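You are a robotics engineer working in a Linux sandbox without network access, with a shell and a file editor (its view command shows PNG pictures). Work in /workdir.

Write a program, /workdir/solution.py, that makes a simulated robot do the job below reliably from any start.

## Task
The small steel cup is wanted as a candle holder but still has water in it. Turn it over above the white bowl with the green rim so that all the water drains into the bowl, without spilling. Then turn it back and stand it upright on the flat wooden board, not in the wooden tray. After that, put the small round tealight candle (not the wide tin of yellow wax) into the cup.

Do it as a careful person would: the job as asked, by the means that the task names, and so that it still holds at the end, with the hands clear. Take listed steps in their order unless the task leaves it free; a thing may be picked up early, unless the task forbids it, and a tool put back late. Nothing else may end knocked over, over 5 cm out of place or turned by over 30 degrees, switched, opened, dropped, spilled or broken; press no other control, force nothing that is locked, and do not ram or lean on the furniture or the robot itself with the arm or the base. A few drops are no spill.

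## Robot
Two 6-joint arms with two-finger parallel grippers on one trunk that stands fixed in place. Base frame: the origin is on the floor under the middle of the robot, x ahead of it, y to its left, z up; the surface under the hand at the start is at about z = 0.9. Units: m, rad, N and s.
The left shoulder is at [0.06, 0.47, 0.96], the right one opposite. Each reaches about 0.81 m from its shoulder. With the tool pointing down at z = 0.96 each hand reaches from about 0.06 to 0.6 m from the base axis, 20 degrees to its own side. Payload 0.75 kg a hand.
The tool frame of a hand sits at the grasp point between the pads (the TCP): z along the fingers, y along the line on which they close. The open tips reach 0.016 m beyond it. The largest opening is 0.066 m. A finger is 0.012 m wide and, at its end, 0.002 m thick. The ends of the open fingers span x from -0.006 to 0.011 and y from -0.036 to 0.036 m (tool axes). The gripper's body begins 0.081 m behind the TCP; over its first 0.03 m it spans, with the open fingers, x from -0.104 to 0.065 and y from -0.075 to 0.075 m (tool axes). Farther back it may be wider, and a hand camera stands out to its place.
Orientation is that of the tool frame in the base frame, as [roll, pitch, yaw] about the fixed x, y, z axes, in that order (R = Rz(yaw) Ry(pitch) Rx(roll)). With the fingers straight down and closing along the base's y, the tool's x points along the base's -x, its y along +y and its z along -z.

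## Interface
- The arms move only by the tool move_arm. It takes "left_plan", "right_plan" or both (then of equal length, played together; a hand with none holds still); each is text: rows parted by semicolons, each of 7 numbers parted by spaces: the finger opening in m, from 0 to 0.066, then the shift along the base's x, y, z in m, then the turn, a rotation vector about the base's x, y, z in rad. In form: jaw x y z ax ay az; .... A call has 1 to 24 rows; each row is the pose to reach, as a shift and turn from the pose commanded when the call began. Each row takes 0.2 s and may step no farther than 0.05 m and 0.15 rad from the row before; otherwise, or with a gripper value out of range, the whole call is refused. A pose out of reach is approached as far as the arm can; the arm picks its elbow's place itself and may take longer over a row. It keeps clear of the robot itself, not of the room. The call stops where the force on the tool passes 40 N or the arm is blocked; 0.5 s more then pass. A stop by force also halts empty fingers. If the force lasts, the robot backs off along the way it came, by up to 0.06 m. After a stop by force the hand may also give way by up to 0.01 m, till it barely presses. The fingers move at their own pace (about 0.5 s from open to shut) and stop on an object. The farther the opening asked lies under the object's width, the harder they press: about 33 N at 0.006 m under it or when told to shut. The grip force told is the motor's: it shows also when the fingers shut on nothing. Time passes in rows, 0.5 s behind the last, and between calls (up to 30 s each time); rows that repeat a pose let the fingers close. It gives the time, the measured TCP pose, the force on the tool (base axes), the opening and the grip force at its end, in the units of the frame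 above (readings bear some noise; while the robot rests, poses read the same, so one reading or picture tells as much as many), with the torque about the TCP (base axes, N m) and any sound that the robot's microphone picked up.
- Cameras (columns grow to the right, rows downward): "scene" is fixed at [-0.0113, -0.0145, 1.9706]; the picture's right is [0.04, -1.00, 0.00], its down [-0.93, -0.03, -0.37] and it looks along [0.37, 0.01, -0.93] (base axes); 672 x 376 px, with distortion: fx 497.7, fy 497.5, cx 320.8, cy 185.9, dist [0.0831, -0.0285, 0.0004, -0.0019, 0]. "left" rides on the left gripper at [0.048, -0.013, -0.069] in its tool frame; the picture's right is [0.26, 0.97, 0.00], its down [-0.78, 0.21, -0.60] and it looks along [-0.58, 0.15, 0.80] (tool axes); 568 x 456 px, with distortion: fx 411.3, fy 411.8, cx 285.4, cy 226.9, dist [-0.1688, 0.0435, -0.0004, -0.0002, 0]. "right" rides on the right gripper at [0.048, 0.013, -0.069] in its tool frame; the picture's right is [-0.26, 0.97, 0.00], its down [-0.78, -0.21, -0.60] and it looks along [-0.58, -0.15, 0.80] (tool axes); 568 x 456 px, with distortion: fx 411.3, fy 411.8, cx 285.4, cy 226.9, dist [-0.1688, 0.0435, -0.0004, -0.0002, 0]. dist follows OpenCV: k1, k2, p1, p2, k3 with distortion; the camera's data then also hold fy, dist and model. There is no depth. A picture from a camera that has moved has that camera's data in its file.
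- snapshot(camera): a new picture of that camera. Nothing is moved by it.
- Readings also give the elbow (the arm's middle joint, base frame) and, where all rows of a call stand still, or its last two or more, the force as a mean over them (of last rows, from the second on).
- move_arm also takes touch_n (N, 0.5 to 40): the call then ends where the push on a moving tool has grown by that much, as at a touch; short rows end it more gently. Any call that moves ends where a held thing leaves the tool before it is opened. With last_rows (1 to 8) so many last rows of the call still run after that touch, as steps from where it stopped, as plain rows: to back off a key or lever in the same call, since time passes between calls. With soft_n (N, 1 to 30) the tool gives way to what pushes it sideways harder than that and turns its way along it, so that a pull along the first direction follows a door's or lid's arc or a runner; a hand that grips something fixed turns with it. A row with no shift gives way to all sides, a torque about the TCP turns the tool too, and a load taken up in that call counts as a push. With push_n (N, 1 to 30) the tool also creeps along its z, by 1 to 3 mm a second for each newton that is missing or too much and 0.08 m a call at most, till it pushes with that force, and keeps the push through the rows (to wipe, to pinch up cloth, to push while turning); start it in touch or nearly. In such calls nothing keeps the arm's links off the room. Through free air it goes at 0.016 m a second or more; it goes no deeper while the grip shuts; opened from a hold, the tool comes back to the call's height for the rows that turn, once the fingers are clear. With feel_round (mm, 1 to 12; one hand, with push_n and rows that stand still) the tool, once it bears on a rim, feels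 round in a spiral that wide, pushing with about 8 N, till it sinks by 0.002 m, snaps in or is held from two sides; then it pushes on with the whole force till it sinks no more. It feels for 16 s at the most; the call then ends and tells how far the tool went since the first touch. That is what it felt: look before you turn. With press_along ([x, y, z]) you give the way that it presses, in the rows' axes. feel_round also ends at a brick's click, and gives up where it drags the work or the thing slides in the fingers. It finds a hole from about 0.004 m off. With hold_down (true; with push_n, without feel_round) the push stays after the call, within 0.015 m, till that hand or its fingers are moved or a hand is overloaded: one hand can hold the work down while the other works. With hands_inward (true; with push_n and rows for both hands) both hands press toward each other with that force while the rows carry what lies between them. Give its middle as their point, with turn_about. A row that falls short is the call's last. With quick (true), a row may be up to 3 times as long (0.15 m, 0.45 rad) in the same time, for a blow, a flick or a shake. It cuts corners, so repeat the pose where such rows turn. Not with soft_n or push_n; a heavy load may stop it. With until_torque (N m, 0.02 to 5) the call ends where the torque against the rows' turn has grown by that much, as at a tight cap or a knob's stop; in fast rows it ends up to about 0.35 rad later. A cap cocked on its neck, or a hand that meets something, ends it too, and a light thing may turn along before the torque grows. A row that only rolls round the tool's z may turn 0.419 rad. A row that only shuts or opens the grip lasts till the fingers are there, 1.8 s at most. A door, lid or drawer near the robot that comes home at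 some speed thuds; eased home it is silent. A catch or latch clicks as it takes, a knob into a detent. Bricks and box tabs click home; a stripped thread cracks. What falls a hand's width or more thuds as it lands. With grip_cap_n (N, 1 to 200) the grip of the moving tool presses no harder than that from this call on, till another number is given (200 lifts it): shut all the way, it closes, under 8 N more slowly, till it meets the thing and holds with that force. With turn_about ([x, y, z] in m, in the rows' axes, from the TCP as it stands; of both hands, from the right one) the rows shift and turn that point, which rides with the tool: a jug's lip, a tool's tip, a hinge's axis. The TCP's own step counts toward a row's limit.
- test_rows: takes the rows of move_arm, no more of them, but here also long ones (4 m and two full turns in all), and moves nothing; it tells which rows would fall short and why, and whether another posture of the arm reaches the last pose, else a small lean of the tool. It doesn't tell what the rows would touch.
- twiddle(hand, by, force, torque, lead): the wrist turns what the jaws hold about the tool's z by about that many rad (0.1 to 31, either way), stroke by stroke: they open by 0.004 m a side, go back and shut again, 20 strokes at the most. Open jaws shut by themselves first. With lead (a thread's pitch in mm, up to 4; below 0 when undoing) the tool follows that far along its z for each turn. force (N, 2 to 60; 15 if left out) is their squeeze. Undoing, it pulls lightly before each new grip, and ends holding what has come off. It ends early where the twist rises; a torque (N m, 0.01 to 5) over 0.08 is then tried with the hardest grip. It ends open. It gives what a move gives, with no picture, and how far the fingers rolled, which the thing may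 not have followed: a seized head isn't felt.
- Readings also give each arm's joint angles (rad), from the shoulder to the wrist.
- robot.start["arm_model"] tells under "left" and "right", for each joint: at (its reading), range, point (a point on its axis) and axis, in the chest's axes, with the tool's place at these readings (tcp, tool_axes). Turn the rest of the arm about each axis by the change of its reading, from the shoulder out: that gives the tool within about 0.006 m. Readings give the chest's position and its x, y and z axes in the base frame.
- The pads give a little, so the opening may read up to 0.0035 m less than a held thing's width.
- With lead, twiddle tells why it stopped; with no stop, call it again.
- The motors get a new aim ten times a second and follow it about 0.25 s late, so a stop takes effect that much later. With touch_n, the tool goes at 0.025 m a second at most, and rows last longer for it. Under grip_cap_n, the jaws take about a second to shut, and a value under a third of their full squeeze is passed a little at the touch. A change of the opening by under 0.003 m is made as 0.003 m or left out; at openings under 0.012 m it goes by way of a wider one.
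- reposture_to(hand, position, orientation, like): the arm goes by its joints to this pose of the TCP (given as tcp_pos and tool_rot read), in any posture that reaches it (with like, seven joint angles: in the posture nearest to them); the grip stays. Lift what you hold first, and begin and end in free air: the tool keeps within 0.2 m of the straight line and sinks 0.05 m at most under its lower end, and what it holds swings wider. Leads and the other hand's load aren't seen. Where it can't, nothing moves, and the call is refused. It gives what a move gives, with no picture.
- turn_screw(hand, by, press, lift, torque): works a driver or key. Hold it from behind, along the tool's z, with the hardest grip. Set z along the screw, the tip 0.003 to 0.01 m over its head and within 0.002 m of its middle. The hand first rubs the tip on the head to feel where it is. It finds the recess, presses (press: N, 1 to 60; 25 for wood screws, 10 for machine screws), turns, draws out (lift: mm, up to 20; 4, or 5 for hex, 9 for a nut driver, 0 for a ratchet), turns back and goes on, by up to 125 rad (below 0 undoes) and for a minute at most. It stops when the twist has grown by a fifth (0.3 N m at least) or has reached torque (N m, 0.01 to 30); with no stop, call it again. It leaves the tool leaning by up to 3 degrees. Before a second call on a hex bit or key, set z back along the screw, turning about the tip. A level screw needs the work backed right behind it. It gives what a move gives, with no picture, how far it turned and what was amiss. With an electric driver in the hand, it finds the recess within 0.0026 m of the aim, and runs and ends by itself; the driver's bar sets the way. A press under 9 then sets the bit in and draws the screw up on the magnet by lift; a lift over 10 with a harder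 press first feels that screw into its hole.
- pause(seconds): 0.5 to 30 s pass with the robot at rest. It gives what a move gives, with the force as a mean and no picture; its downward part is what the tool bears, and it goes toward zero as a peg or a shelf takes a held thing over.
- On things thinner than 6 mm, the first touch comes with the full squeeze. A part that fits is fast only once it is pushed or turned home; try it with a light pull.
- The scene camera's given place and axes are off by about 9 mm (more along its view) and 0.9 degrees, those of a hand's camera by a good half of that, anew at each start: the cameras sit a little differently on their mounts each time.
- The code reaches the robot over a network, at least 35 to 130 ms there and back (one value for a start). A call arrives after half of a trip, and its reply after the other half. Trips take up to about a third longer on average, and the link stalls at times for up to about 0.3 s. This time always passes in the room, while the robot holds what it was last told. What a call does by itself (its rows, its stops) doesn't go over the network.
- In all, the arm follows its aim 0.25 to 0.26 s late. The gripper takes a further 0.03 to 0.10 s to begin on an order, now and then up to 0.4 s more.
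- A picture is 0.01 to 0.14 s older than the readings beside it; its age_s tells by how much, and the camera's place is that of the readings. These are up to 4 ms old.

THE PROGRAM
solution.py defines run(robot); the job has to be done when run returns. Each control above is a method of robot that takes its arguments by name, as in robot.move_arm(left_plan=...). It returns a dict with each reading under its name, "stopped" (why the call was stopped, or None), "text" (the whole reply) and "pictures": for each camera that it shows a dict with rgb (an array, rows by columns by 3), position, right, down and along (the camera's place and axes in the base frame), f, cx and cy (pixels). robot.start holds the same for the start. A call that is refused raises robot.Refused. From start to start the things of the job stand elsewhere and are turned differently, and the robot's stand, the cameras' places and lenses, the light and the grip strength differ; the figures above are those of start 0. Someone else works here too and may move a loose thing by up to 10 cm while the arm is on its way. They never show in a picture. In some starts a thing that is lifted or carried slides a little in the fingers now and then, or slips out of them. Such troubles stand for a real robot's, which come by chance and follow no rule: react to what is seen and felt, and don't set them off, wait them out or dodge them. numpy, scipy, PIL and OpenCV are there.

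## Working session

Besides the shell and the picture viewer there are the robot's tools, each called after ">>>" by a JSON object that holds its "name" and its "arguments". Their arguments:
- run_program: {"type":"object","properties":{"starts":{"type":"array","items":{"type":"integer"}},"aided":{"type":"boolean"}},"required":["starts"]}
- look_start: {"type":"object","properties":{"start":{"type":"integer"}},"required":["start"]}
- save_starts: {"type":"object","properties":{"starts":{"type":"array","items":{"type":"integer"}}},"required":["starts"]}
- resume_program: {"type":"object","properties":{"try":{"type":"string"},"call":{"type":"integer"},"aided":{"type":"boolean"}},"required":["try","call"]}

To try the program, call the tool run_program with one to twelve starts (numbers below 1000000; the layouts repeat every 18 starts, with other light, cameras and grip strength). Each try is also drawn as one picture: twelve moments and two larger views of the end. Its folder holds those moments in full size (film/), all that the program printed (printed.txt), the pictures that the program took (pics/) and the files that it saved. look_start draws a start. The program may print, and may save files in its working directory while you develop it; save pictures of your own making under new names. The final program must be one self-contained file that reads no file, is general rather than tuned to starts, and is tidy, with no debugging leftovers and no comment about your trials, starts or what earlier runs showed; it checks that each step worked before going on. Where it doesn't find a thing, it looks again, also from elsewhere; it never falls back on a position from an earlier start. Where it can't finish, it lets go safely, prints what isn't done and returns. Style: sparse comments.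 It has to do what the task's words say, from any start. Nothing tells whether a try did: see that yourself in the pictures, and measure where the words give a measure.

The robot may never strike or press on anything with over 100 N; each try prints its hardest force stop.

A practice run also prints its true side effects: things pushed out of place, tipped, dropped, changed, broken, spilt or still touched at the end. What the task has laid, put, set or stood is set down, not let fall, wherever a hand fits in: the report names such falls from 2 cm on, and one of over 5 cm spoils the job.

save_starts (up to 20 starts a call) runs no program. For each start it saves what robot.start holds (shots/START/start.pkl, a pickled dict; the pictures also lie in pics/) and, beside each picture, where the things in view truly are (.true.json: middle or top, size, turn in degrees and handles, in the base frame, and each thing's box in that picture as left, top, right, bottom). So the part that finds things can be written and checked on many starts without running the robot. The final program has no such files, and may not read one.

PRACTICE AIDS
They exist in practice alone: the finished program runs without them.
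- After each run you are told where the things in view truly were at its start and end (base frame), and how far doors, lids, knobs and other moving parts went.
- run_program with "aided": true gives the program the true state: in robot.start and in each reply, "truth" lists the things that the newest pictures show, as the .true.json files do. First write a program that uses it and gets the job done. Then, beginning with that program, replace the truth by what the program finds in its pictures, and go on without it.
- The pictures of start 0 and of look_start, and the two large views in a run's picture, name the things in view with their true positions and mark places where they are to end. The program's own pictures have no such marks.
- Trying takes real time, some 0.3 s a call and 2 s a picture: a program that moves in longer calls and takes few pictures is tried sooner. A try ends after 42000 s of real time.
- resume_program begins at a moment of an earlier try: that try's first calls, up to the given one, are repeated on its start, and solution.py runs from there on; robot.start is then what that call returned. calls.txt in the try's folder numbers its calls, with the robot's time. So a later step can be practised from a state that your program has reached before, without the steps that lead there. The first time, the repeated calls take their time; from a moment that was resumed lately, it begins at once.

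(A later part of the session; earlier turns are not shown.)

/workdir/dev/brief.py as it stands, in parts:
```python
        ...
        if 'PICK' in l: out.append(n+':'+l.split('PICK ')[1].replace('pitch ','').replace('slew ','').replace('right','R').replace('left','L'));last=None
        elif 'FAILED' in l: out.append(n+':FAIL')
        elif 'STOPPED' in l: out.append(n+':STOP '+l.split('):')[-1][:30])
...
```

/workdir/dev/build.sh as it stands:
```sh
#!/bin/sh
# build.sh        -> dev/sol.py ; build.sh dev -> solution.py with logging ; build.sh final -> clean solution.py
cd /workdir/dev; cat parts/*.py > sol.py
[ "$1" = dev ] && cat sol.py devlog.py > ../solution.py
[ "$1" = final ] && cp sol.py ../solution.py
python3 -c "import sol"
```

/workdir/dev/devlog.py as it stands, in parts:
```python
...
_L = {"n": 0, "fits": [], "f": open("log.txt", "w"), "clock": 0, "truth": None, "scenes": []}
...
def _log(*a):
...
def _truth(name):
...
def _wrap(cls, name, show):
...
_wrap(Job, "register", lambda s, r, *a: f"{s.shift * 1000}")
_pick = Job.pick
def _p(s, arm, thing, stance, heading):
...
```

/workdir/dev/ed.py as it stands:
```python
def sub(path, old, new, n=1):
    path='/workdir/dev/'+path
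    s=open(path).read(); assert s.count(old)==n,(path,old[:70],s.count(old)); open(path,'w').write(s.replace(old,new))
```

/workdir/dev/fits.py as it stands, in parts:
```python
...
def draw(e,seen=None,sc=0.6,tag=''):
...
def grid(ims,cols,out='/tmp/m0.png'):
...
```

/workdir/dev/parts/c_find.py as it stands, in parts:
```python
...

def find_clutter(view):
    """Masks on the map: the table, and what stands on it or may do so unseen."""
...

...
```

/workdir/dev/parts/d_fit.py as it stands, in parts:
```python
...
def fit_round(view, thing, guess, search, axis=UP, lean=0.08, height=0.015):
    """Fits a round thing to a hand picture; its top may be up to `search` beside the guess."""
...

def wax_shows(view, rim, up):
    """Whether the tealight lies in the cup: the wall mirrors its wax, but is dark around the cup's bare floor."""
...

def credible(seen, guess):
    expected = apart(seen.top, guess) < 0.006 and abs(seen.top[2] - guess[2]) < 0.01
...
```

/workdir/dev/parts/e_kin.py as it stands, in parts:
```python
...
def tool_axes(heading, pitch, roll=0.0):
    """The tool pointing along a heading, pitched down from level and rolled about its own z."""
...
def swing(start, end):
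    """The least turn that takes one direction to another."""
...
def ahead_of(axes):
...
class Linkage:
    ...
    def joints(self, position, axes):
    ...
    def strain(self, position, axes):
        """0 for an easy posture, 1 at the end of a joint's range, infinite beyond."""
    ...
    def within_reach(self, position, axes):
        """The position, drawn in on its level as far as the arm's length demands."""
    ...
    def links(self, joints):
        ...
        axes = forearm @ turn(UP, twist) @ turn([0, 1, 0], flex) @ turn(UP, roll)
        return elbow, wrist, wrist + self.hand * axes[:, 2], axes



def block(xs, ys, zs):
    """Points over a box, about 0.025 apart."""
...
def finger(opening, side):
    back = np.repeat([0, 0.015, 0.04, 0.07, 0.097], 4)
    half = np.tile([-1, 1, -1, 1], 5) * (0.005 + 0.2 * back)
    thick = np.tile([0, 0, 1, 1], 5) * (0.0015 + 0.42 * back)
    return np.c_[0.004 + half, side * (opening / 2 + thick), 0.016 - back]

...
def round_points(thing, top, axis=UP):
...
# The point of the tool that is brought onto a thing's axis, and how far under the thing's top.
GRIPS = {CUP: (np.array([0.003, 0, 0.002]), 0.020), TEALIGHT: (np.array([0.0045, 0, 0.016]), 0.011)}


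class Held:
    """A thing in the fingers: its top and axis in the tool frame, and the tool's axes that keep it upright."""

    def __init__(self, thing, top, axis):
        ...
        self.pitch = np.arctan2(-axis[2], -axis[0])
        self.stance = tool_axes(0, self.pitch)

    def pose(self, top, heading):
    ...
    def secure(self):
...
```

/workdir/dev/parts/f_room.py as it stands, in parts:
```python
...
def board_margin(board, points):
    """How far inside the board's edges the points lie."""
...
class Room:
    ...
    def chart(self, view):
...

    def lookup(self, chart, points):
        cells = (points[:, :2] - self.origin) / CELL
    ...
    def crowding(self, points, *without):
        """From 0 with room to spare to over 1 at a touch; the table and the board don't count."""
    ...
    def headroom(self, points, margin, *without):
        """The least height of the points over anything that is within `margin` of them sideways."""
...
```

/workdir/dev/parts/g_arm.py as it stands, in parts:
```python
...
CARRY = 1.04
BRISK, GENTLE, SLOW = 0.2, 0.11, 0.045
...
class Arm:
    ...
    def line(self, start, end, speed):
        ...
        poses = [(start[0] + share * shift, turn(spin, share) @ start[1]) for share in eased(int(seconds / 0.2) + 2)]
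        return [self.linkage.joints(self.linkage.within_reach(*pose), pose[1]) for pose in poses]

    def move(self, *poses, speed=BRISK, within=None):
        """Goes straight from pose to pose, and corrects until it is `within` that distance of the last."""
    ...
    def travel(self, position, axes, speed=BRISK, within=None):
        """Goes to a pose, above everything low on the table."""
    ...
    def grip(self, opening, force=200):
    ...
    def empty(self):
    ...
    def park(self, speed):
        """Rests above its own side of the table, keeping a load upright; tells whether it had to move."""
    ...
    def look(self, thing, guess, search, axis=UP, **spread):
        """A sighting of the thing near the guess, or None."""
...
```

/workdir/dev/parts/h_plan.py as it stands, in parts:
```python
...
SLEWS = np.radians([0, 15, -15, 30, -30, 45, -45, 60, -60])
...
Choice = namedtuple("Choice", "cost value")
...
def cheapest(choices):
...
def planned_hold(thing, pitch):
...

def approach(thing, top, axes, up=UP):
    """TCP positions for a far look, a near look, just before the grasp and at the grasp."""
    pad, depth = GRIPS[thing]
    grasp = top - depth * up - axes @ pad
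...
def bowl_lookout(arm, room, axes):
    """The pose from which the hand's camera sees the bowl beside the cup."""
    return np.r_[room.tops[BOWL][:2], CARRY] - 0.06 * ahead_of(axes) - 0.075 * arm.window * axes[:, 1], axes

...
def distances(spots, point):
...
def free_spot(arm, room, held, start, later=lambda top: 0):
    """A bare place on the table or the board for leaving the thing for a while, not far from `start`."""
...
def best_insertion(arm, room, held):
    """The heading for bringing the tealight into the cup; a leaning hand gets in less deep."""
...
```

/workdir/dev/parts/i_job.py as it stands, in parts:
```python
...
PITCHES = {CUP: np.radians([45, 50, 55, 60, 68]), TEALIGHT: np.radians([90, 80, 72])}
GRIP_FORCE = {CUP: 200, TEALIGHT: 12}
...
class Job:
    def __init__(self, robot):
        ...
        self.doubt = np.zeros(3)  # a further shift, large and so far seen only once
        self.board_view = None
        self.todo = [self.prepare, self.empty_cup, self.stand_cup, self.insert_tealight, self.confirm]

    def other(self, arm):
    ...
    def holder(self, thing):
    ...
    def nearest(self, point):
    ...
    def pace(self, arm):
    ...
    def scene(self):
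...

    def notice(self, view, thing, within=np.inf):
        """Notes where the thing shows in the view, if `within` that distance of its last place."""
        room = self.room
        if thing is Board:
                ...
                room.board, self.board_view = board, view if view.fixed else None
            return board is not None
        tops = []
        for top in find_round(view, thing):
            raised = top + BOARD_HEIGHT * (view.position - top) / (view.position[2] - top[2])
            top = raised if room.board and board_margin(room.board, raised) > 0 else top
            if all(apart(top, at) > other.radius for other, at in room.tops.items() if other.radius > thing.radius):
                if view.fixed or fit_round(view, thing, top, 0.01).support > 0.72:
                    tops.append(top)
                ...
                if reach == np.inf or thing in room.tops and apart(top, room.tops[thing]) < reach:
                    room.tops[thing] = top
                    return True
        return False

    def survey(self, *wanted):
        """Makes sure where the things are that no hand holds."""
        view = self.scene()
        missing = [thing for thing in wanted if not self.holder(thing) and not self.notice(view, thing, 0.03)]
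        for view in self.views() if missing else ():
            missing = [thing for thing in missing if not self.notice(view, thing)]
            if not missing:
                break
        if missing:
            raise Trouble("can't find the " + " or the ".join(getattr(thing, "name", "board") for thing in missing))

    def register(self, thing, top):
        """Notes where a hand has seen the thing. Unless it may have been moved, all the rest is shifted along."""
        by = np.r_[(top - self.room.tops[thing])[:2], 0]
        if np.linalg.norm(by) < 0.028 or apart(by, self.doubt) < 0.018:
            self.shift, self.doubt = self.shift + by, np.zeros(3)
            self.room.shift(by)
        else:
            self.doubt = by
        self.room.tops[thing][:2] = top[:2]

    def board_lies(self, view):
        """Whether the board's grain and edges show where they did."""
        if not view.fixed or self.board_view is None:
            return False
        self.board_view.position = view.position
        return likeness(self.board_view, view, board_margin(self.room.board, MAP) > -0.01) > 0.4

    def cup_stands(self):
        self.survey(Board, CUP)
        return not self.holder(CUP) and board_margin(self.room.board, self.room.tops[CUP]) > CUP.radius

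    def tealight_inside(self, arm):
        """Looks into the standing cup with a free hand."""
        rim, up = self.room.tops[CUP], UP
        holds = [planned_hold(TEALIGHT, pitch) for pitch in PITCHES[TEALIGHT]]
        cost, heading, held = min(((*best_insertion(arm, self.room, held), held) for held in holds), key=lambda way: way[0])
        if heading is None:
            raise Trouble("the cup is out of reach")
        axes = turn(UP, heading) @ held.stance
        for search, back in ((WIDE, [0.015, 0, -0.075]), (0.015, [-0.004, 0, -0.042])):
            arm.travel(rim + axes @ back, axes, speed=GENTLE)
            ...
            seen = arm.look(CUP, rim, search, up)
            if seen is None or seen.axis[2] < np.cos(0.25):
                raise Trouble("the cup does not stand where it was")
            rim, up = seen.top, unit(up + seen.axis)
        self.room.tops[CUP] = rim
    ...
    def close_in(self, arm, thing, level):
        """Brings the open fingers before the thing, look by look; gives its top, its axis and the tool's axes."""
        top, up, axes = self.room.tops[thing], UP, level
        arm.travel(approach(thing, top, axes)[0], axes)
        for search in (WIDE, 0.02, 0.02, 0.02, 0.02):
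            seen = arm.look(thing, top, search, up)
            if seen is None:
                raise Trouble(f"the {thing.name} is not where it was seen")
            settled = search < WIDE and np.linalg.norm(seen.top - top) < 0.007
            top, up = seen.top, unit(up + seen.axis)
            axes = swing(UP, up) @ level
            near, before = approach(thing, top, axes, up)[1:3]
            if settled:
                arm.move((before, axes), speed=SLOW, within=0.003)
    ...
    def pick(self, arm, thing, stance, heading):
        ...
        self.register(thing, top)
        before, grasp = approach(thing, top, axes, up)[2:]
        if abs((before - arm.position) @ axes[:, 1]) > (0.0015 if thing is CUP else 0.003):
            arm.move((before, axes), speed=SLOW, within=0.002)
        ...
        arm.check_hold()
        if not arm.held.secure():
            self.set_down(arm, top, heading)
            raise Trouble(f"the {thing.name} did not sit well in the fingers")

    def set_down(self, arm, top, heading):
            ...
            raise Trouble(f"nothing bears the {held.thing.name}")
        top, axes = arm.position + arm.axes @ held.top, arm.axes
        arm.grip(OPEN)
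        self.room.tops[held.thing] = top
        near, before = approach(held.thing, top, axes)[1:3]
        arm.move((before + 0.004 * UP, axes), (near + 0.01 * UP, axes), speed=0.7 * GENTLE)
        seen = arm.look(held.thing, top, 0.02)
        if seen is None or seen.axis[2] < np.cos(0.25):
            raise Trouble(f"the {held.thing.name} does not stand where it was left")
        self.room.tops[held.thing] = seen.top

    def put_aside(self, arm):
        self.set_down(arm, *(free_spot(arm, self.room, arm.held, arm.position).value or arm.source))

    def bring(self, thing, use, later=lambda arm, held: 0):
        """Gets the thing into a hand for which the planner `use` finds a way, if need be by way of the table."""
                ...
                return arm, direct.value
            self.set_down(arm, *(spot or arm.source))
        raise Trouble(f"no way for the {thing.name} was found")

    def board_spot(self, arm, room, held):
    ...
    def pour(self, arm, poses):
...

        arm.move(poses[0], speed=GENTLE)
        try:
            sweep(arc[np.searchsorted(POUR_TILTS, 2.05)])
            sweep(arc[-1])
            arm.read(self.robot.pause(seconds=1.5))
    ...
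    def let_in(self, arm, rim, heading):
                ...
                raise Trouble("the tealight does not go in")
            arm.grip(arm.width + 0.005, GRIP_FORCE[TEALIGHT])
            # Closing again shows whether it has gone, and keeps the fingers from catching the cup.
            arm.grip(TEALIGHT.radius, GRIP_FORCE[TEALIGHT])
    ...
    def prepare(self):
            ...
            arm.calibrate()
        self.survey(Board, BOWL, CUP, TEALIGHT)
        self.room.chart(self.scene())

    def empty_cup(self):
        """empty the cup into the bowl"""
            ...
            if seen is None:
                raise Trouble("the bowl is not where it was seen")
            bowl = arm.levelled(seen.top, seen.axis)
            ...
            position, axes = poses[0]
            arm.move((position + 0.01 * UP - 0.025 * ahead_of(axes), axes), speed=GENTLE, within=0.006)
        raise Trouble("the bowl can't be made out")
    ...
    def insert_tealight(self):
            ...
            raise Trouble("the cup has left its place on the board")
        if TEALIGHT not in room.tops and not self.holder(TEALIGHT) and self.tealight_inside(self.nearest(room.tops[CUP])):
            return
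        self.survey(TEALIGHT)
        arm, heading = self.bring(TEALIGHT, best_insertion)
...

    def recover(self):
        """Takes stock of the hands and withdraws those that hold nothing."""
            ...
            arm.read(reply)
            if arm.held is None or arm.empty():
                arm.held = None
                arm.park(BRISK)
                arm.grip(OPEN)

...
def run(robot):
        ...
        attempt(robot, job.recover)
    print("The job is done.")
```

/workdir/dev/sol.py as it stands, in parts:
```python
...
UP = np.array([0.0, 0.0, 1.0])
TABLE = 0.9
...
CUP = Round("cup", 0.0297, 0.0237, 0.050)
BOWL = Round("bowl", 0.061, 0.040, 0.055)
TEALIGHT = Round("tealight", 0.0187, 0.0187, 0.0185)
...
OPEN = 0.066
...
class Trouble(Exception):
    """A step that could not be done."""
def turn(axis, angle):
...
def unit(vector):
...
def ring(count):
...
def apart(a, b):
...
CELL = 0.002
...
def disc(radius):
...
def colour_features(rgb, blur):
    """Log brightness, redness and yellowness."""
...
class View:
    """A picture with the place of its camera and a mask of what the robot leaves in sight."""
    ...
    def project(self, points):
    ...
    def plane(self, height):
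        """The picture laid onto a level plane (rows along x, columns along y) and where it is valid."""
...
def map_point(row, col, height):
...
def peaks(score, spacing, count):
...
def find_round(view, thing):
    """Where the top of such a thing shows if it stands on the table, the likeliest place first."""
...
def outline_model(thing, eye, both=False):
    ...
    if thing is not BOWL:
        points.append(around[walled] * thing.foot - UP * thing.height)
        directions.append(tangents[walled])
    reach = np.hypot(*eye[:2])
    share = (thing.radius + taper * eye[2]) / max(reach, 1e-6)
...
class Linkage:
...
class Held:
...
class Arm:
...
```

```bash
cd /workdir/dev && cat > t_bowl.py <<'E'
from zoom import *
import glob
ims=[]
for run in sorted(glob.glob('../runs/027*')):
    F=pickle.load(open(run+'/log.pkl','rb'))['fits']
    B=[e for e in F if e['thing']=='bowl']
    if B: ims+= [draw(B[0],sc=0.5,tag=run[-2:]+' '),draw(B[-1],sc=0.5,tag=run[-2:]+' ')]
grid(ims,6)
E
python3 t_bowl.py
```

```text
(no output)
```

View /tmp/m0.png

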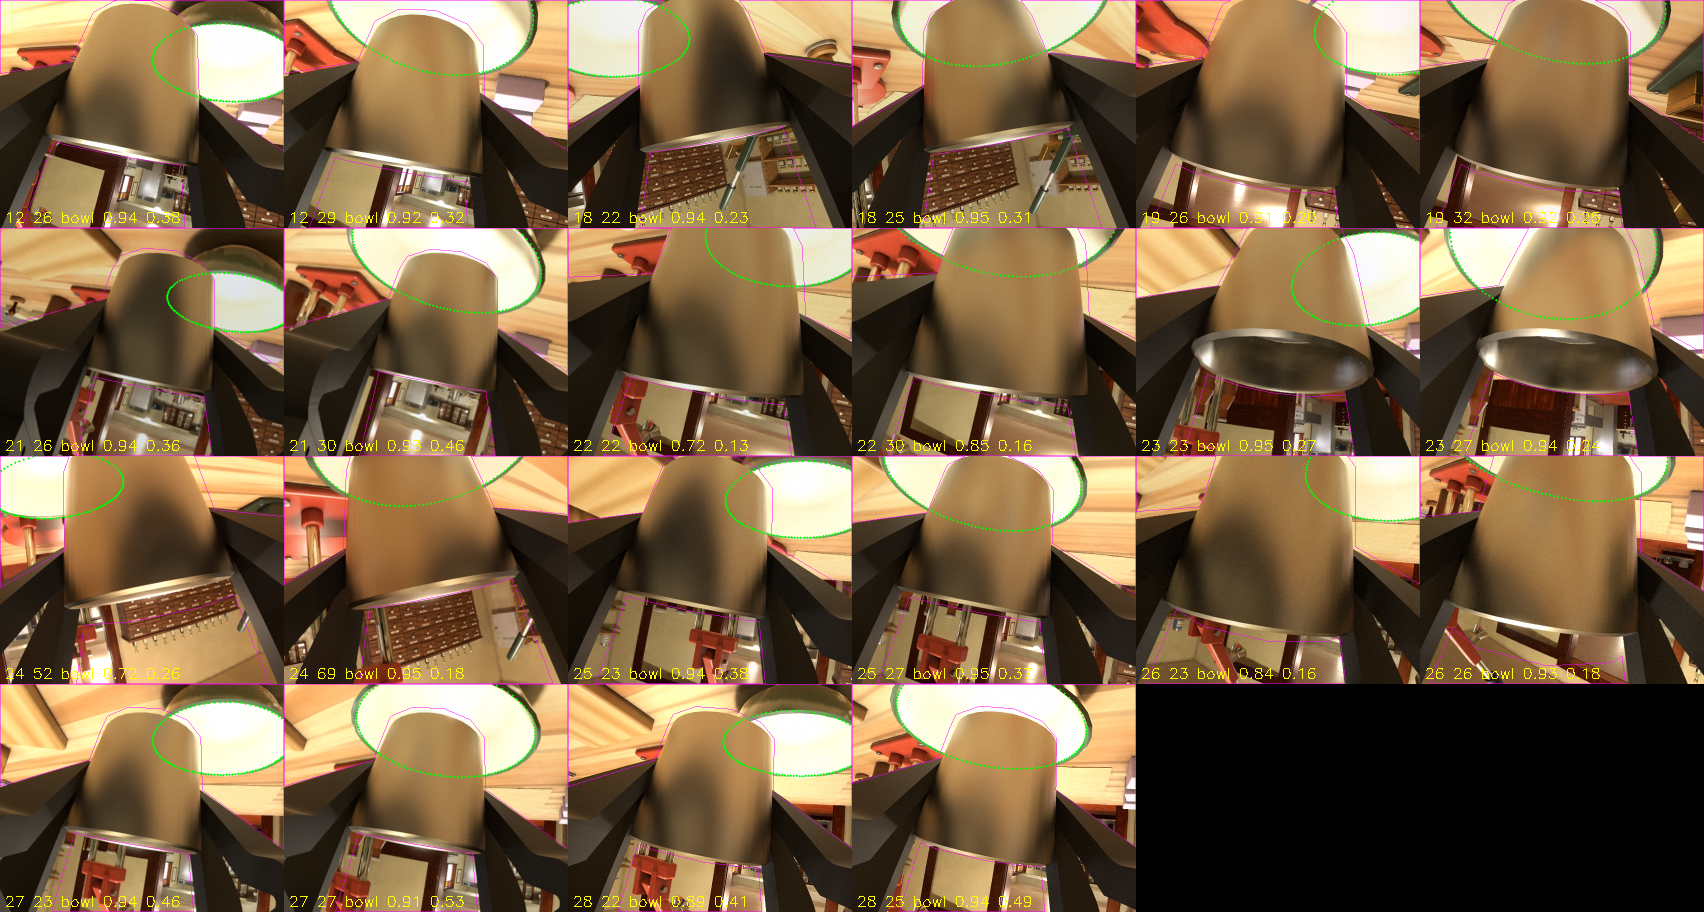

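```bash
cd /workdir/dev && cp -r parts parts_v1 && cat > /tmp/e.py <<'E'
from ed import sub
sub('parts/c_find.py','''def find_clutter(view):''','''def find_changes(before, after, thing):
    """Where something of a thing's size differs between two views from one place, the most marked first."""
    height = TABLE + thing.height / 2
    (old, was_valid), (new, valid) = before.plane(height), after.plane(height)
    valid = cv2.erode((valid & was_valid).astype(np.uint8), disc(2))
    change = (colour_features(new, 0.8) - colour_features(old, 0.8)) * valid[..., None]
    # Shadows and wet patches change evenly; things bring outlines.
    change = np.linalg.norm(change - cv2.GaussianBlur(change, (0, 0), 3), axis=-1) * valid
    score = cv2.GaussianBlur(change, (0, 0), 0.6 * thing.radius / CELL)
    score -= 1.8 * np.median(score[valid > 0])
    return [map_point(*cell, height) for cell in peaks(score, 30, 6)]


def find_clutter(view):''')
E
PYTHONPATH=. python3 /tmp/e.py && ./build.sh && cat > t_chg.py <<'E'
import sys,pickle,numpy as np,cv2,sol as S
np.set_printoptions(precision=0,suppress=True,linewidth=200)
ims=[]
for a in sys.argv[1:]:
    run,n,th=a.split(':');th={'c':S.CUP,'t':S.TEALIGHT}[th]
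    sc=pickle.load(open(f'../runs/{run}/log.pkl','rb'))['scenes']
    b=S.View(sc[2][1],True);e=[s for s in sc if s[0]>=int(n)][0];v=S.View(e[1],True)
    P=S.find_changes(b,v,th)
    print(a,e[0],[t['centre'] for t in e[2] if th.name in t['name']],np.array(P)[:,:2]*1000)
    im=v.rgb[:,:,::-1].copy()
    for i,p in enumerate(P):
        u=v.project(p).astype(int);cv2.circle(im,tuple(map(int,u)),14,(255,0,0),1);cv2.putText(im,str(i),(int(u[0])+12,int(u[1])-8),0,0.5,(255,0,0),2)
    ims.append(im)
cv2.imwrite('/tmp/m0.png',np.hstack(ims))
E
grep -n "notice () cup False" ../runs/018_start8/log.txt | head -2; python3 t_chg.py 027_start20:28:c 018_start8:73:c 026_start12:113:t
```

```text
99:[75 118s] notice () cup False  true [0.525, 0.033, 0.93] tilt 86
102:[77 122s] notice () cup False  true [0.525, 0.033, 0.93] tilt 86
027_start20:28:c 28 [[0.629, 0.084, 0.926]] [[ 472.  612.]
 [ 602.  658.]
 [ 626.  122.]
 [ 460. -612.]
 [ 100.  658.]
 [ 482.  118.]]
018_start8:73:c 74 [[0.525, 0.033, 0.93]] [[ 178.  574.]
 [ 100.  622.]
 [ 186. -660.]
 [ 214. -594.]
 [ 352.   68.]
 [ 510.   28.]]
026_start12:113:t 113 [[0.312, -0.003, 0.91]] [[ 190.  256.]
 [ 276. -130.]
 [ 206.  658.]
 [ 100. -588.]
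 [ 192. -540.]
 [ 384.  106.]]
```

View /tmp/m0.png

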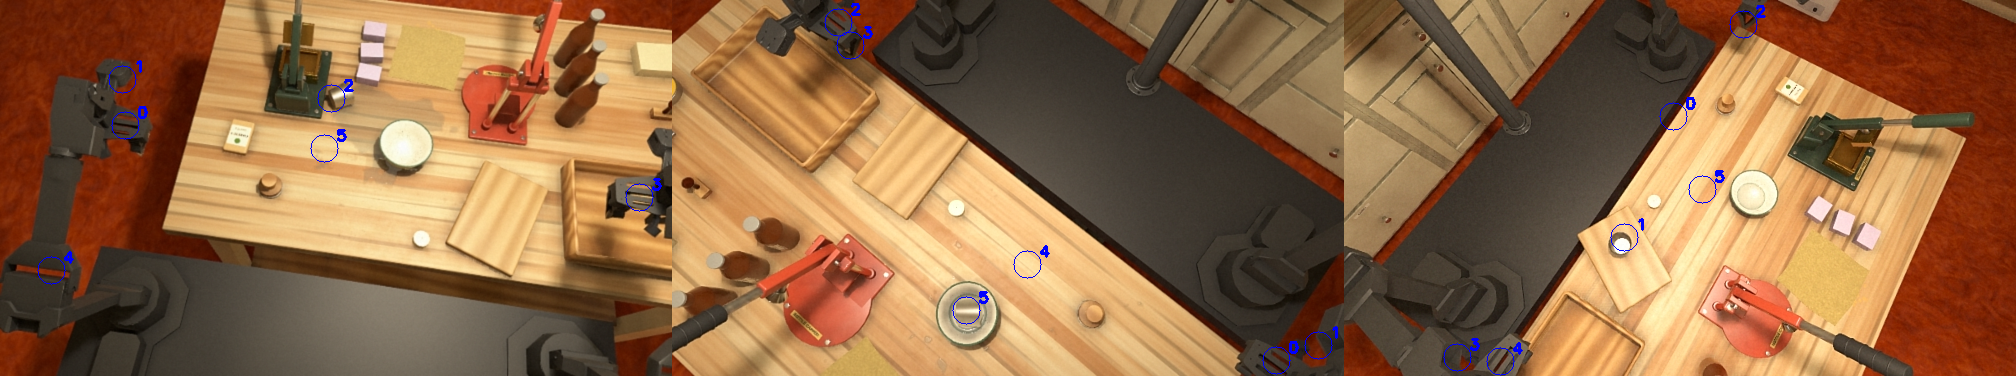

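```bash
cd /workdir/dev && cat > /tmp/e.py <<'E'
from ed import sub
import re
s=open('parts/c_find.py').read()
a=s.index('def find_changes');b=s.index('def find_clutter')
s=s[:a]+'''def find_arrivals(before, after, thing):
    """Where something of a thing's size has turned up between two views from one place."""
    height = TABLE + thing.height / 2
    gain, valid = 0, 1
    for view, sign in ((before, -1), (after, 1)):
        image, shown = view.plane(height)
        gain += sign * np.linalg.norm(colour_features(image, 0.8) - colour_features(image, 3.0), axis=-1)
        valid &= cv2.erode(shown.astype(np.uint8), disc(2))
    score = cv2.GaussianBlur(gain * valid, (0, 0), 0.6 * thing.radius / CELL)
    return [map_point(*cell, height) for cell in peaks(score - 0.008, 30, 12)]


'''+s[b:]
open('parts/c_find.py','w').write(s)

sub('parts/d_fit.py','''        points.append(around[walled] * thing.foot - UP * thing.height)
        directions.append(tangents[walled])
''','''        open_to_view = walled | (eye[2] + thing.height < -0.12 * np.linalg.norm(eye))
        points.append(around[open_to_view] * thing.foot - UP * thing.height)
        directions.append(tangents[open_to_view])
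''')
E
PYTHONPATH=. python3 /tmp/e.py && ./build.sh && sed -i 's/find_changes/find_arrivals/' t_chg.py && sed -i 's/if s\[0\]>=int(n)/if s[0]>=int(n)/' t_chg.py && python3 t_chg.py 027_start20:28:c 018_start8:73:c 026_start12:113:t | tr -d '\n'; echo; python3 t_lie.py ../runs/022_start8; python3 - <<'E'
import pickle,numpy as np
d=pickle.load(open('/workdir/shots/0/start.pkl','rb'))
import sol as S
L=S.Linkage(d['arm_model']['left'],d['chest position']);print(L.upper,L.fore,L.hand)
E
```

```text
027_start20:28:c 28 [[0.629, 0.084, 0.926]] [[ 622.  118.] [ 398.  554.] [ 568.  658.] [ 400. -566.] [ 484.  586.]]018_start8:73:c 74 [[0.525, 0.033, 0.93]] [[ 100.  658.] [ 508.   26.] [ 100.  580.] [ 180.  592.] [ 210. -600.] [ 204.  516.]]026_start12:113:t 113 [[0.312, -0.003, 0.91]] [[ 190.  242.] [ 274. -128.] [ 292.  -12.] [ 518.  192.] [ 194. -512.] [ 638.  658.] [ 110.  658.] [ 234.  658.] [ 322.  658.] [ 182.  390.] [ 140. -578.] [ 432.  658.]]
bowl [527.2  37.2 952.7] 0.92 5.0s
    [ -3.6   0.6 -23.1] [126.7  86.7] 0.81 1.0
    [ -5.2   1.9 -19. ] [126.6  90.1] 0.69 1.0
    [-13.4   3.5  -8.7] [-56.2  96.8] 0.63 1.0
    [-9.6 14.1 -9.2] [137.5  83.3] 0.59 1.0
bowl [526.7  37.4 952. ] 0.86 5.1s
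    [ -4.6   1.2 -21.6] [125.4  84.7] 0.78 1.0
    [-16.   14.4  -3. ] [-45.3 102.6] 0.64 1.0
    [ -4.8   1.2 -20.8] [123.3  89.3] 0.62 1.0
    [-17.8  10.3   2.7] [-54.1  94.8] 0.6 1.0
bowl [524.5  36.8 954.2] 0.92 5.3s
    [  1.3  -2.8 -27.6] [124.7  85.6] 0.77 1.0
    [-19.7   5.3  -6.6] [-66.6  98.2] 0.63 0.9
    [-10.4   2.6 -14.5] [-59.   99.4] 0.61 1.0
    [ -1.7  -0.1 -24.7] [122.7  88.2] 0.6 1.0
bowl [529.8  35.4 952.7] 0.94 5.5s
    [ -5.8   4.6 -21.3] [125.8  84.5] 0.8 0.88
    [ -6.5   5.9 -20. ] [126.3  84.9] 0.79 0.89
    [-12.4  13.7  -5.3] [-60.1  98.5] 0.61 0.89
    [-12.2  13.5  -7.3] [-60.2 100.8] 0.6 0.9
bowl [524.3  34.5 953.1] 0.89 6.6s
    [ -1.2   0.4 -24.3] [129.9  84.4] 0.83 0.86
    [ -1.3   0.5 -24. ] [127.7  86.1] 0.83 0.85
    [ -3.1   1.5 -21.3] [126.2  92.8] 0.68 0.86
    [-16.2   2.5  -3.8] [-51.9 101.6] 0.63 0.85
0.30589493294266906 0.300005699945851 0.1997056584075674
```

```bash
cd /workdir/dev && cat > /tmp/e.py <<'E'
from ed import sub
# ---- fitting
s=open('parts/d_fit.py').read()
a=s.index('def wax_shows');b=s.index('def credible')
wax=s[a:b]; s=s[:a]+s[b:]
s=s.rstrip('\n')+'\n\n\n'+'''def fit_loose(view, thing, place):
    """A sighting of a thing that stands, lies or stands on its head near a place on a surface, or None."""
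    sightings = []
    for axis in [UP] if thing is BOWL else [UP, -UP, *ring(16)]:
        rise = thing.height / 2 if axis[2] else thing.radius
        guess = place + rise * UP + thing.height / 2 * axis
        seen = fit_round(view, thing, guess, 0.03, axis, lean=0.08 if axis[2] else 0.15, height=0.012)
        lowest = round_points(thing, seen.top, seen.axis)[:, 2].min()
        if seen.support > 0.7 and seen.shown > 0.5 and abs(lowest - place[2]) < 0.016:
            sightings.append(seen)
            if axis is UP and seen.support > 0.82:
                break
    return max(sightings, key=lambda seen: seen.support * seen.shown ** 0.2, default=None)


'''+wax.rstrip('\n')+'\n'
open('parts/d_fit.py','w').write(s)

# ---- geometry
sub('parts/e_kin.py','''    back = np.repeat([0, 0.015, 0.04, 0.07, 0.097], 4)
    half = np.tile([-1, 1, -1, 1], 5) * (0.005 + 0.2 * back)
    thick = np.tile([0, 0, 1, 1], 5) * (0.0015 + 0.42 * back)
''','''    back = np.repeat(np.linspace(0, 0.097, 11), 4)
    half = np.tile([-1, 1, -1, 1], 11) * (0.005 + 0.2 * back)
    thick = np.tile([0, 0, 1, 1], 11) * (0.0015 + 0.42 * back)
''')
sub('parts/e_kin.py','''TEALIGHT: (np.array([0.0045, 0, 0.016]), 0.011)}
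''','''TEALIGHT: (np.array([0.0045, 0, 0.016]), 0.011)}
FLATTEST = {CUP: 0.7, TEALIGHT: 0.98}  # the least pitch at which the hand clears the table
''')
sub('parts/e_kin.py','''    """A thing in the fingers: its top and axis in the tool frame, and the tool's axes that keep it upright."""
''','''    """A thing in the fingers: its top and axis in the tool frame, and the tool's axes for setting it down.

    These keep it upright, or so nearly that it settles on its foot. Failing that, they lay it crosswise."""
''')
sub('parts/e_kin.py','''        self.stance = tool_axes(0, self.pitch)
''','''        self.stands = 0.2 < self.pitch < 2.2
        if self.stands:
            self.stance = tool_axes(0, max(self.pitch, FLATTEST[thing]))
        else:
            level = self.pitch + 1.45 if axis[0] < 0 else self.pitch % (2 * np.pi) - 1.45
            self.stance = tool_axes(np.pi / 2, np.clip(level, FLATTEST[thing], 2.25))
''')
sub('parts/e_kin.py','''wrist + self.hand * axes[:, 2], axes



def block''','''wrist + self.hand * axes[:, 2], axes


def block''')
sub('parts/f_room.py','''    def lookup(self''','''    def floor(self, point):
        return np.r_[point[:2], self.board.top[2] if board_margin(self.board, point) > 0 else TABLE]

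    def inside(self, point, vessel):
        return vessel in self.tops and apart(point, self.tops[vessel]) < vessel.radius

    def lookup(self''')

# ---- arm
sub('parts/g_arm.py','''        return [self.linkage.joints(self.linkage.within_reach(*pose), pose[1]) for pose in poses]
''','''        path = np.array([self.linkage.joints(self.linkage.within_reach(*pose), pose[1]) for pose in poses])
        if np.abs(np.diff(path[:, 5])).max() > np.pi:  # the hand has to roll the long way round
            path[:, 5] = np.linspace(path[0, 5], path[-1, 5], len(path))
        return list(path)
''')

# ---- planning
sub('parts/h_plan.py','''def approach(thing, top, axes, up=UP):
    """TCP positions for a far look, a near look, just before the grasp and at the grasp."""
''','''def approach(thing, top, axes, up=UP, fallen=False):
    """TCP positions for a far look, a near look, just before the grasp and at the grasp."""
    if fallen:
        grasp = top - thing.height / 2 * up - axes @ [0.003, 0, 0.016 - 0.2 * thing.height]
        return tuple(grasp + axes @ back for back in ([0.02, 0, -0.1], [0.01, 0, -0.068], [0, 0, -0.042], [0, 0, 0]))
''')
sub('parts/h_plan.py''','''    return np.r_[room.tops[BOWL][:2], CARRY] - 0.06 * ahead_of(axes) - 0.075 * arm.window * axes[:, 1], axes''','''    return np.r_[room.tops[BOWL][:2], CARRY] - 0.075 * ahead_of(axes) - 0.083 * arm.window * axes[:, 1], axes''')
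s=open('parts/h_plan.py').read()
s+='''

def best_outlook(arm, room, thing, top):
    """The tool's axes for looking down on a thing with this top."""
    choices = []
    for pitch, slew in product(np.radians([90, 80, 72, 60]), SLEWS):
        axes = tool_axes(arm.linkage.heading(top) + slew, pitch)
        position = top + axes @ [0, 0, -0.042]
        cost = arm.linkage.strain(position, axes) + 0.5 * slew ** 2 + 2 * (np.pi / 2 - pitch)
        if cost < cheapest(choices).cost:
            choices.append(Choice(cost + 4 * room.crowding(arm.points(position, axes, OPEN), thing), (arm, axes)))
    return cheapest(choices)


def best_rescue(arm, room, thing, axis):
    """The tool's axes for taking a fallen thing so that it can be set down as nearly upright as may be."""
    top, bowl, choices = room.tops[thing], room.tops[BOWL], []
    slopes = np.linspace(-0.8, 0.8, 20)
    for x, y, side in product(slopes, slopes, (1, -1)):
        along = unit(np.array([x, y, -1]))
        closing = side * unit(np.cross(along, axis))
        axes = np.c_[np.cross(closing, along), closing, along]
        *_, before, grasp = approach(thing, top, axes, axis, fallen=True)
        held = Held(thing, (top - grasp) @ axes, axis @ axes)
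        cost = max(arm.linkage.strain(stop, axes) for stop in (before, grasp, grasp + 0.025 * UP))
        cost += 3 * (1 - (held.stance @ held.axis)[2]) + 6 * closing[2] ** 2 + x * x + y * y
        if cost < cheapest(choices).cost:
            points = arm.points(grasp, axes, OPEN)
            beyond = distances(points, bowl) - (BOWL.radius - 0.004)
            wedged = np.min([beyond, 0.03 - beyond, bowl[2] - points[:, 2]], 0).max()
            if wedged < 0.008 and room.headroom(points, 0.003, thing, BOWL) > 0.002:
                cost += 300 * max(wedged, 0) + 4 * room.crowding(points, thing, BOWL)
                choices.append(Choice(cost, (arm, thing, axes, 0)))
    return cheapest(choices)
'''
open('parts/h_plan.py','w').write(s)

# ---- job
J='parts/i_job.py'
sub(J,'''        self.board_view = None
''','''        self.first_view = self.board_view = None
        self.certain = set()  # things that a hand has seen from close by
        self.upset = {}  # the axes of fallen things; None for one that has yet to be looked at
        self.full, self.spilt = True, False
''')
sub(J,'''    def notice(self, view, thing, within=np.inf):
        """Notes where the thing shows in the view, if `within` that distance of its last place."""
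''','''    def stray(self, thing):
        """How far from its last place a thing is looked for."""
        return 0.3 if thing in self.certain else np.inf

    def notice(self, view, thing, within):
        """Notes where the thing shows standing in the view, if `within` that distance of its last place."""
''')
sub(J,'''            return board is not None
        tops = []
''','''            return board is not None
        if view.fixed and thing in self.upset:
            return False
        tops = []
''')
sub(J,'''            if all(apart(top, at) > other.radius for other, at in room.tops.items() if other.radius > thing.radius):
''','''            if not any(room.inside(top, vessel) for vessel in (BOWL, CUP) if vessel.radius > thing.radius):
''')
sub(J,'''                    room.tops[thing] = top
                    return True
        return False

    def survey(self, *wanted):
        """Makes sure where the things are that no hand holds."""
''','''                    room.tops[thing] = top
                    self.upset.pop(thing, None)
                    return True
        return False

    def inspect(self, view, thing):
        """Has a hand look closely where the thing was, and wherever else the scene camera's view suggests."""
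        room = self.room
        if not view.fixed or thing not in room.tops or self.first_view is None:
            return False
        self.first_view.position, last, tried = view.position, room.tops[thing], []
        places = find_round(view, thing) + find_arrivals(self.first_view, view, thing)
        places = sorted((place for place in places if apart(place, last) < self.stray(thing)), key=lambda p: apart(p, last))
        places.insert(sum(apart(place, last) < 0.05 for place in places), last)
        for place in map(room.floor, places):
            if len(tried) == 6 or any(apart(place, other) < 0.025 for other in tried):
                continue
            top = place + thing.height * UP
            way = cheapest(best_outlook(arm, room, thing, top) for arm in self.arms if not arm.held)
            if way.value is None:
                continue
            arm, axes = way.value
            self.other(arm).park(self.pace(self.other(arm)))
            arm.travel(np.r_[top[:2], TABLE + 0.055] + axes @ [0.02, 0, -0.085], axes)
            tried.append(place)
            seen = fit_loose(arm.view(), thing, place)
            if seen and not (thing is TEALIGHT and room.inside(seen.top, CUP)):
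                self.settle(thing, seen)
                return True
        return False

    def settle(self, thing, seen):
        """Notes where and how a hand has seen a thing come to rest."""
        in_bowl = thing is not BOWL and self.room.inside(seen.top, BOWL)
        self.room.tops[thing], self.upset[thing] = seen.top, seen.axis
        if seen.axis[2] > np.cos(0.25) and not in_bowl:
            del self.upset[thing]
        elif thing is CUP and self.full and not in_bowl:
            self.spilt = True

    def survey(self, *wanted):
        """Makes sure where the things are that no hand holds, and that they stand."""
''')
sub(J,'''            missing = [thing for thing in missing if not self.notice(view, thing)]
            if not missing:
                break
        if missing:
            raise Trouble("can't find the " + " or the ".join(getattr(thing, "name", "board") for thing in missing))
''','''            missing = [thing for thing in missing if not self.notice(view, thing, self.stray(thing))]
            missing = [thing for thing in missing if not self.inspect(view, thing)]
            if not missing:
                break
        if missing:
            self.upset = {thing: axis for thing, axis in self.upset.items() if thing not in missing}
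            raise Trouble("can't find the " + " or the ".join(getattr(thing, "name", "board") for thing in missing))
        for thing in wanted:
            self.stand_up(thing)
''')
sub(J,'''        self.room.tops[thing][:2] = top[:2]
''','''        self.room.tops[thing][:2] = top[:2]
        self.certain.add(thing)
''')
sub(J,'''    def tealight_inside(self, arm):
        """Looks into the standing cup with a free hand."""
        rim, up = self.room.tops[CUP], UP
        holds = [planned_hold(TEALIGHT, pitch) for pitch in PITCHES[TEALIGHT]]
        cost, heading, held = min(((*best_insertion(arm, self.room, held), held) for held in holds), key=lambda way: way[0])
        if heading is None:
            raise Trouble("the cup is out of reach")
        axes = turn(UP, heading) @ held.stance
''','''    def tealight_inside(self, arm):
        """Looks into the standing cup with a free hand."""
        rim, up = self.room.tops[CUP], UP
        way = best_outlook(arm, self.room, CUP, rim)
        if way.value is None:
            raise Trouble("the cup is out of reach")
        axes = way.value[1]
''')
sub(J,'''            if seen is None or seen.axis[2] < np.cos(0.25):
                raise Trouble("the cup does not stand where it was")
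''','''            if seen is None or seen.axis[2] < np.cos(0.25):
                raise self.missed(CUP)
''')
sub(J,'''    def register(self, thing, top):''','''    def missed(self, thing):
        self.upset[thing] = None
        return Trouble(f"the {thing.name} is not where it was")

    def register(self, thing, top):''')
sub(J,'''        top, up, axes = self.room.tops[thing], UP, level
        arm.travel(approach(thing, top, axes)[0], axes)
''','''        top, rest, fallen = self.room.tops[thing], self.upset.get(thing, UP), thing in self.upset
        up, axes = rest, level
        arm.travel(approach(thing, top, axes, up, fallen)[0], axes)
''')
sub(J,'''                raise Trouble(f"the {thing.name} is not where it was seen")
            settled''','''                raise self.missed(thing)
            settled''')
sub(J,'''            axes = swing(UP, up) @ level
            near, before = approach(thing, top, axes, up)[1:3]
''','''            axes = swing(rest, up) @ level
            near, before = approach(thing, top, axes, up, fallen)[1:3]
''')
sub(J,'''        before, grasp = approach(thing, top, axes, up)[2:]
''','''        before, grasp = approach(thing, top, axes, up, thing in self.upset)[2:]
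''')
sub(J,'''        if not arm.held.secure():
            self.set_down(arm, top, heading)
''','''        if thing not in self.upset and not arm.held.secure():
            self.set_down(arm, top, heading)
''')
sub(J,'''        top, axes = arm.position + arm.axes @ held.top, arm.axes
        arm.grip(OPEN)
        self.room.tops[held.thing] = top
        near, before = approach(held.thing, top, axes)[1:3]
        arm.move((before + 0.004 * UP, axes), (near + 0.01 * UP, axes), speed=0.7 * GENTLE)
        seen = arm.look(held.thing, top, 0.02)
        if seen is None or seen.axis[2] < np.cos(0.25):
            raise Trouble(f"the {held.thing.name} does not stand where it was left")
        self.room.tops[held.thing] = seen.top

    def put_aside(self, arm):
        self.set_down(arm, *(free_spot(arm, self.room, arm.held, arm.position).value or arm.source))

''','''        thing, axes, axis = held.thing, arm.axes, arm.axes @ held.axis
        up = UP if held.stands else axis * [1, 1, 0]
        top = self.room.tops[thing] = arm.position + axes @ held.top + thing.height * (unit(up) - axis)
        arm.grip(OPEN)
        near, before = approach(thing, top, axes, up, not held.stands)[1:3]
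        arm.move((before + 0.004 * UP, axes), (near + 0.01 * UP, axes), speed=0.7 * GENTLE)
        seen = arm.look(thing, top, 0.02, unit(up))
        if seen is None:
            raise self.missed(thing)
        self.settle(thing, seen)

    def put_aside(self, arm):
        handy = arm.linkage.shoulder + 0.38 * unit(arm.position - arm.linkage.shoulder)
        self.set_down(arm, *(free_spot(arm, self.room, arm.held, handy).value or arm.source))

    def stand_up(self, thing):
        """Stands a fallen thing on a free spot, with as many changes of grip as that takes."""
        for _ in range(4):
            for arm in self.arms:
                if arm.held and thing in self.upset:
                    self.put_aside(arm)
            if thing not in self.upset:
                return
            way = cheapest(best_rescue(arm, self.room, thing, self.upset[thing]) for arm in self.arms)
            if way.value is None:
                break
            self.other(way.value[0]).park(BRISK)
            self.pick(*way.value)
        raise Trouble(f"the {thing.name} has fallen and can't be stood up")

''')
sub(J,'''            self.set_down(arm, *(spot or arm.source))
''','''            self.set_down(arm, *(spot or arm.source))
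            self.stand_up(thing)
''')
sub(J,'''        arm.move(poses[0], speed=GENTLE)
        try:
''','''        arm.move(poses[0], speed=GENTLE)
        self.full = False
        try:
''')
sub(J,'''        self.survey(Board, BOWL, CUP, TEALIGHT)
        self.room.chart(self.scene())
''','''        self.survey(Board, BOWL, CUP, TEALIGHT)
        self.first_view = self.scene()
        self.room.chart(self.first_view)
''')
sub(J,'''            arm.move((position + 0.01 * UP - 0.025 * ahead_of(axes), axes), speed=GENTLE, within=0.006)''','''            arm.move((position + 0.01 * UP - 0.035 * ahead_of(axes), axes), speed=GENTLE, within=0.006)''')
sub(J,'''        if TEALIGHT not in room.tops and not self.holder(TEALIGHT) and self.tealight_inside(self.nearest(room.tops[CUP])):
            return
''','''        if not self.holder(TEALIGHT) and apart(room.tops[TEALIGHT], room.tops[CUP]) < 0.06:
            if self.tealight_inside(self.nearest(room.tops[CUP])):
                return
''')
sub(J,'''            if seen is None:
                raise Trouble("the cup is not where it was seen")
''','''            if seen is None:
                raise Trouble("the cup is not where it was")
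''')
sub(J,'''                raise Trouble("the bowl is not where it was seen")''','''                raise Trouble("the bowl is not where it was")''')
sub(J,'''            arm.grip(arm.width + 0.005, GRIP_FORCE[TEALIGHT])
''','''            self.room.tops[TEALIGHT] = rim - 0.028 * UP
            arm.grip(arm.width + 0.005, GRIP_FORCE[TEALIGHT])
''')
sub(J,'''    def recover(self):''','''    def lose(self, arm):
        """Notes that the hand's load has fallen."""
        thing, place = arm.held.thing, arm.position + arm.axes @ arm.held.top
        arm.held = self.upset[thing] = None
        self.room.tops[thing] = self.room.floor(place) + thing.height * UP
        if thing is CUP and apart(place, self.room.tops[BOWL]) < 0.1 and self.empty_cup not in self.todo:
            self.todo.insert(0, self.empty_cup)  # it may have taken in water again

    def recover(self):''')
sub(J,'''            if arm.held is None or arm.empty():
                arm.held = None
                arm.park(BRISK)
''','''            if arm.held and arm.empty():
                self.lose(arm)
            if arm.held is None:
                arm.park(BRISK)
''')
sub(J,'''    print("The job is done.")''','''    print("Not done: pouring without a spill, as the full cup fell over." if job.spilt else "The job is done.")''')
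E
PYTHONPATH=. python3 /tmp/e.py && ./build.sh && grep -n "register\|def settle" parts/i_job.py
```

```text
115:    def settle(self, thing, seen):
143:    def register(self, thing, top):
208:        self.register(thing, top)
388:            self.register(BOWL, bowl)
```

```bash
cd /workdir/dev && cat > inject.py <<'E'


# ======== development: let go of the load once, to practise the recovery
_send = Arm.send
_I = {"done": False, "peak": 0}
def _kind():
    b = [t["centre"] for t in _L["first"] if t["name"] == "soup bowl"][0]
    return min(INJECT, key=lambda k: apart(k[0], b))[1]
def _s(s, aims, **o):
    if s.held and not _I["done"] and not o:
        what, value = _kind()
        for k, aim in enumerate(aims):
            pos, axes = s.linkage.links(aim)[2:]
            tilt = np.degrees(np.arccos((axes @ s.held.axis)[2]))
            if s.held.thing is CUP: _I["peak"] = max(_I["peak"], tilt)
            away = apart(pos, s.source[0])
            if (what == "pour" and s.held.thing is CUP and tilt > value or what == "back" and s.held.thing is CUP and _I["peak"] > 150 and tilt < value
                    or what == "carry" and s.held.thing is CUP and _I["peak"] > 150 and tilt < 20 and apart(pos, _L["job"].room.tops[BOWL]) > value
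                    or what == "tea" and s.held.thing is TEALIGHT and away > value):
                _I["done"] = True
                _send(s, aims[:k + 1])
                _log("INJECT", what, value, pos, tilt)
                s.read(s.robot.move_arm(**{s.side + "_plan": "; ".join(["0.066 0 0 0 0 0 0"] * 3 + ["0 0 0 0 0 0 0"] * 4)}))
                raise Trouble("injected drop")
    return _send(s, aims, **o)
Arm.send = _s
_init = Job.__init__
def _i(s, robot):
    _init(s, robot); _L["job"] = s; _L["first"] = robot.start["truth"]
Job.__init__ = _i
E
cat > mkinj.py <<'E'
import sys,json,glob
spec=[]
for a in sys.argv[1:]:
    n,k,v=a.split(':')
    T=json.load(open(glob.glob(f'/workdir/shots/{n}/pics/*scene*.true.json')[0]))
    T=T if isinstance(T,list) else [x for x in T.values() if isinstance(x,list)][0]
    spec.append(([t['centre'] for t in T if t['name']=='soup bowl'][0],(k,float(v))))
open('/workdir/solution.py','a').write(open('/workdir/dev/inject.py').read()+f'INJECT = {spec}\n');print(spec)
E
cat > /tmp/e.py <<'E'
from ed import sub
sub('devlog.py','''_pick = Job.pick''','''_wrap(Job, "inspect", lambda s, r, v, t: v.fixed and f"{getattr(t, 'name', 'board')} {r}")
_wrap(Job, "settle", lambda s, r, t, seen: f"SETTLE {t.name} {(seen.top * 1000).round()} az {np.degrees(np.arctan2(seen.axis[1], seen.axis[0])):.0f} tilt {np.degrees(np.arccos(seen.axis[2])):.0f} sup {seen.support:.2f} upset {t in s.upset} {_truth(t.name)}")
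_wrap(Job, "lose", lambda s, r, *a: "LOST")
_pick = Job.pick''')
sub('brief.py','''        elif 'FAILED' in l''','''        elif 'INJECT' in l: out.append(n+':INJ '+l.split('INJECT')[1][:12])
        elif 'SETTLE' in l and 'upset True' in l: out.append(n+':'+l.split('SETTLE')[1].replace('upset True ',''))
        elif 'FAILED' in l''')
E
PYTHONPATH=. python3 /tmp/e.py; ./build.sh dev && python3 mkinj.py 1:pour:140 3:carry:0.12 7:back:100 10:tea:0.06
```

```text
[([0.545, 0.202, 0.928], ('pour', 140.0)), ([0.458, 0.113, 0.928], ('carry', 0.12)), ([0.435, 0.057, 0.928], ('back', 100.0)), ([0.522, 0.097, 0.928], ('tea', 0.06))]
```

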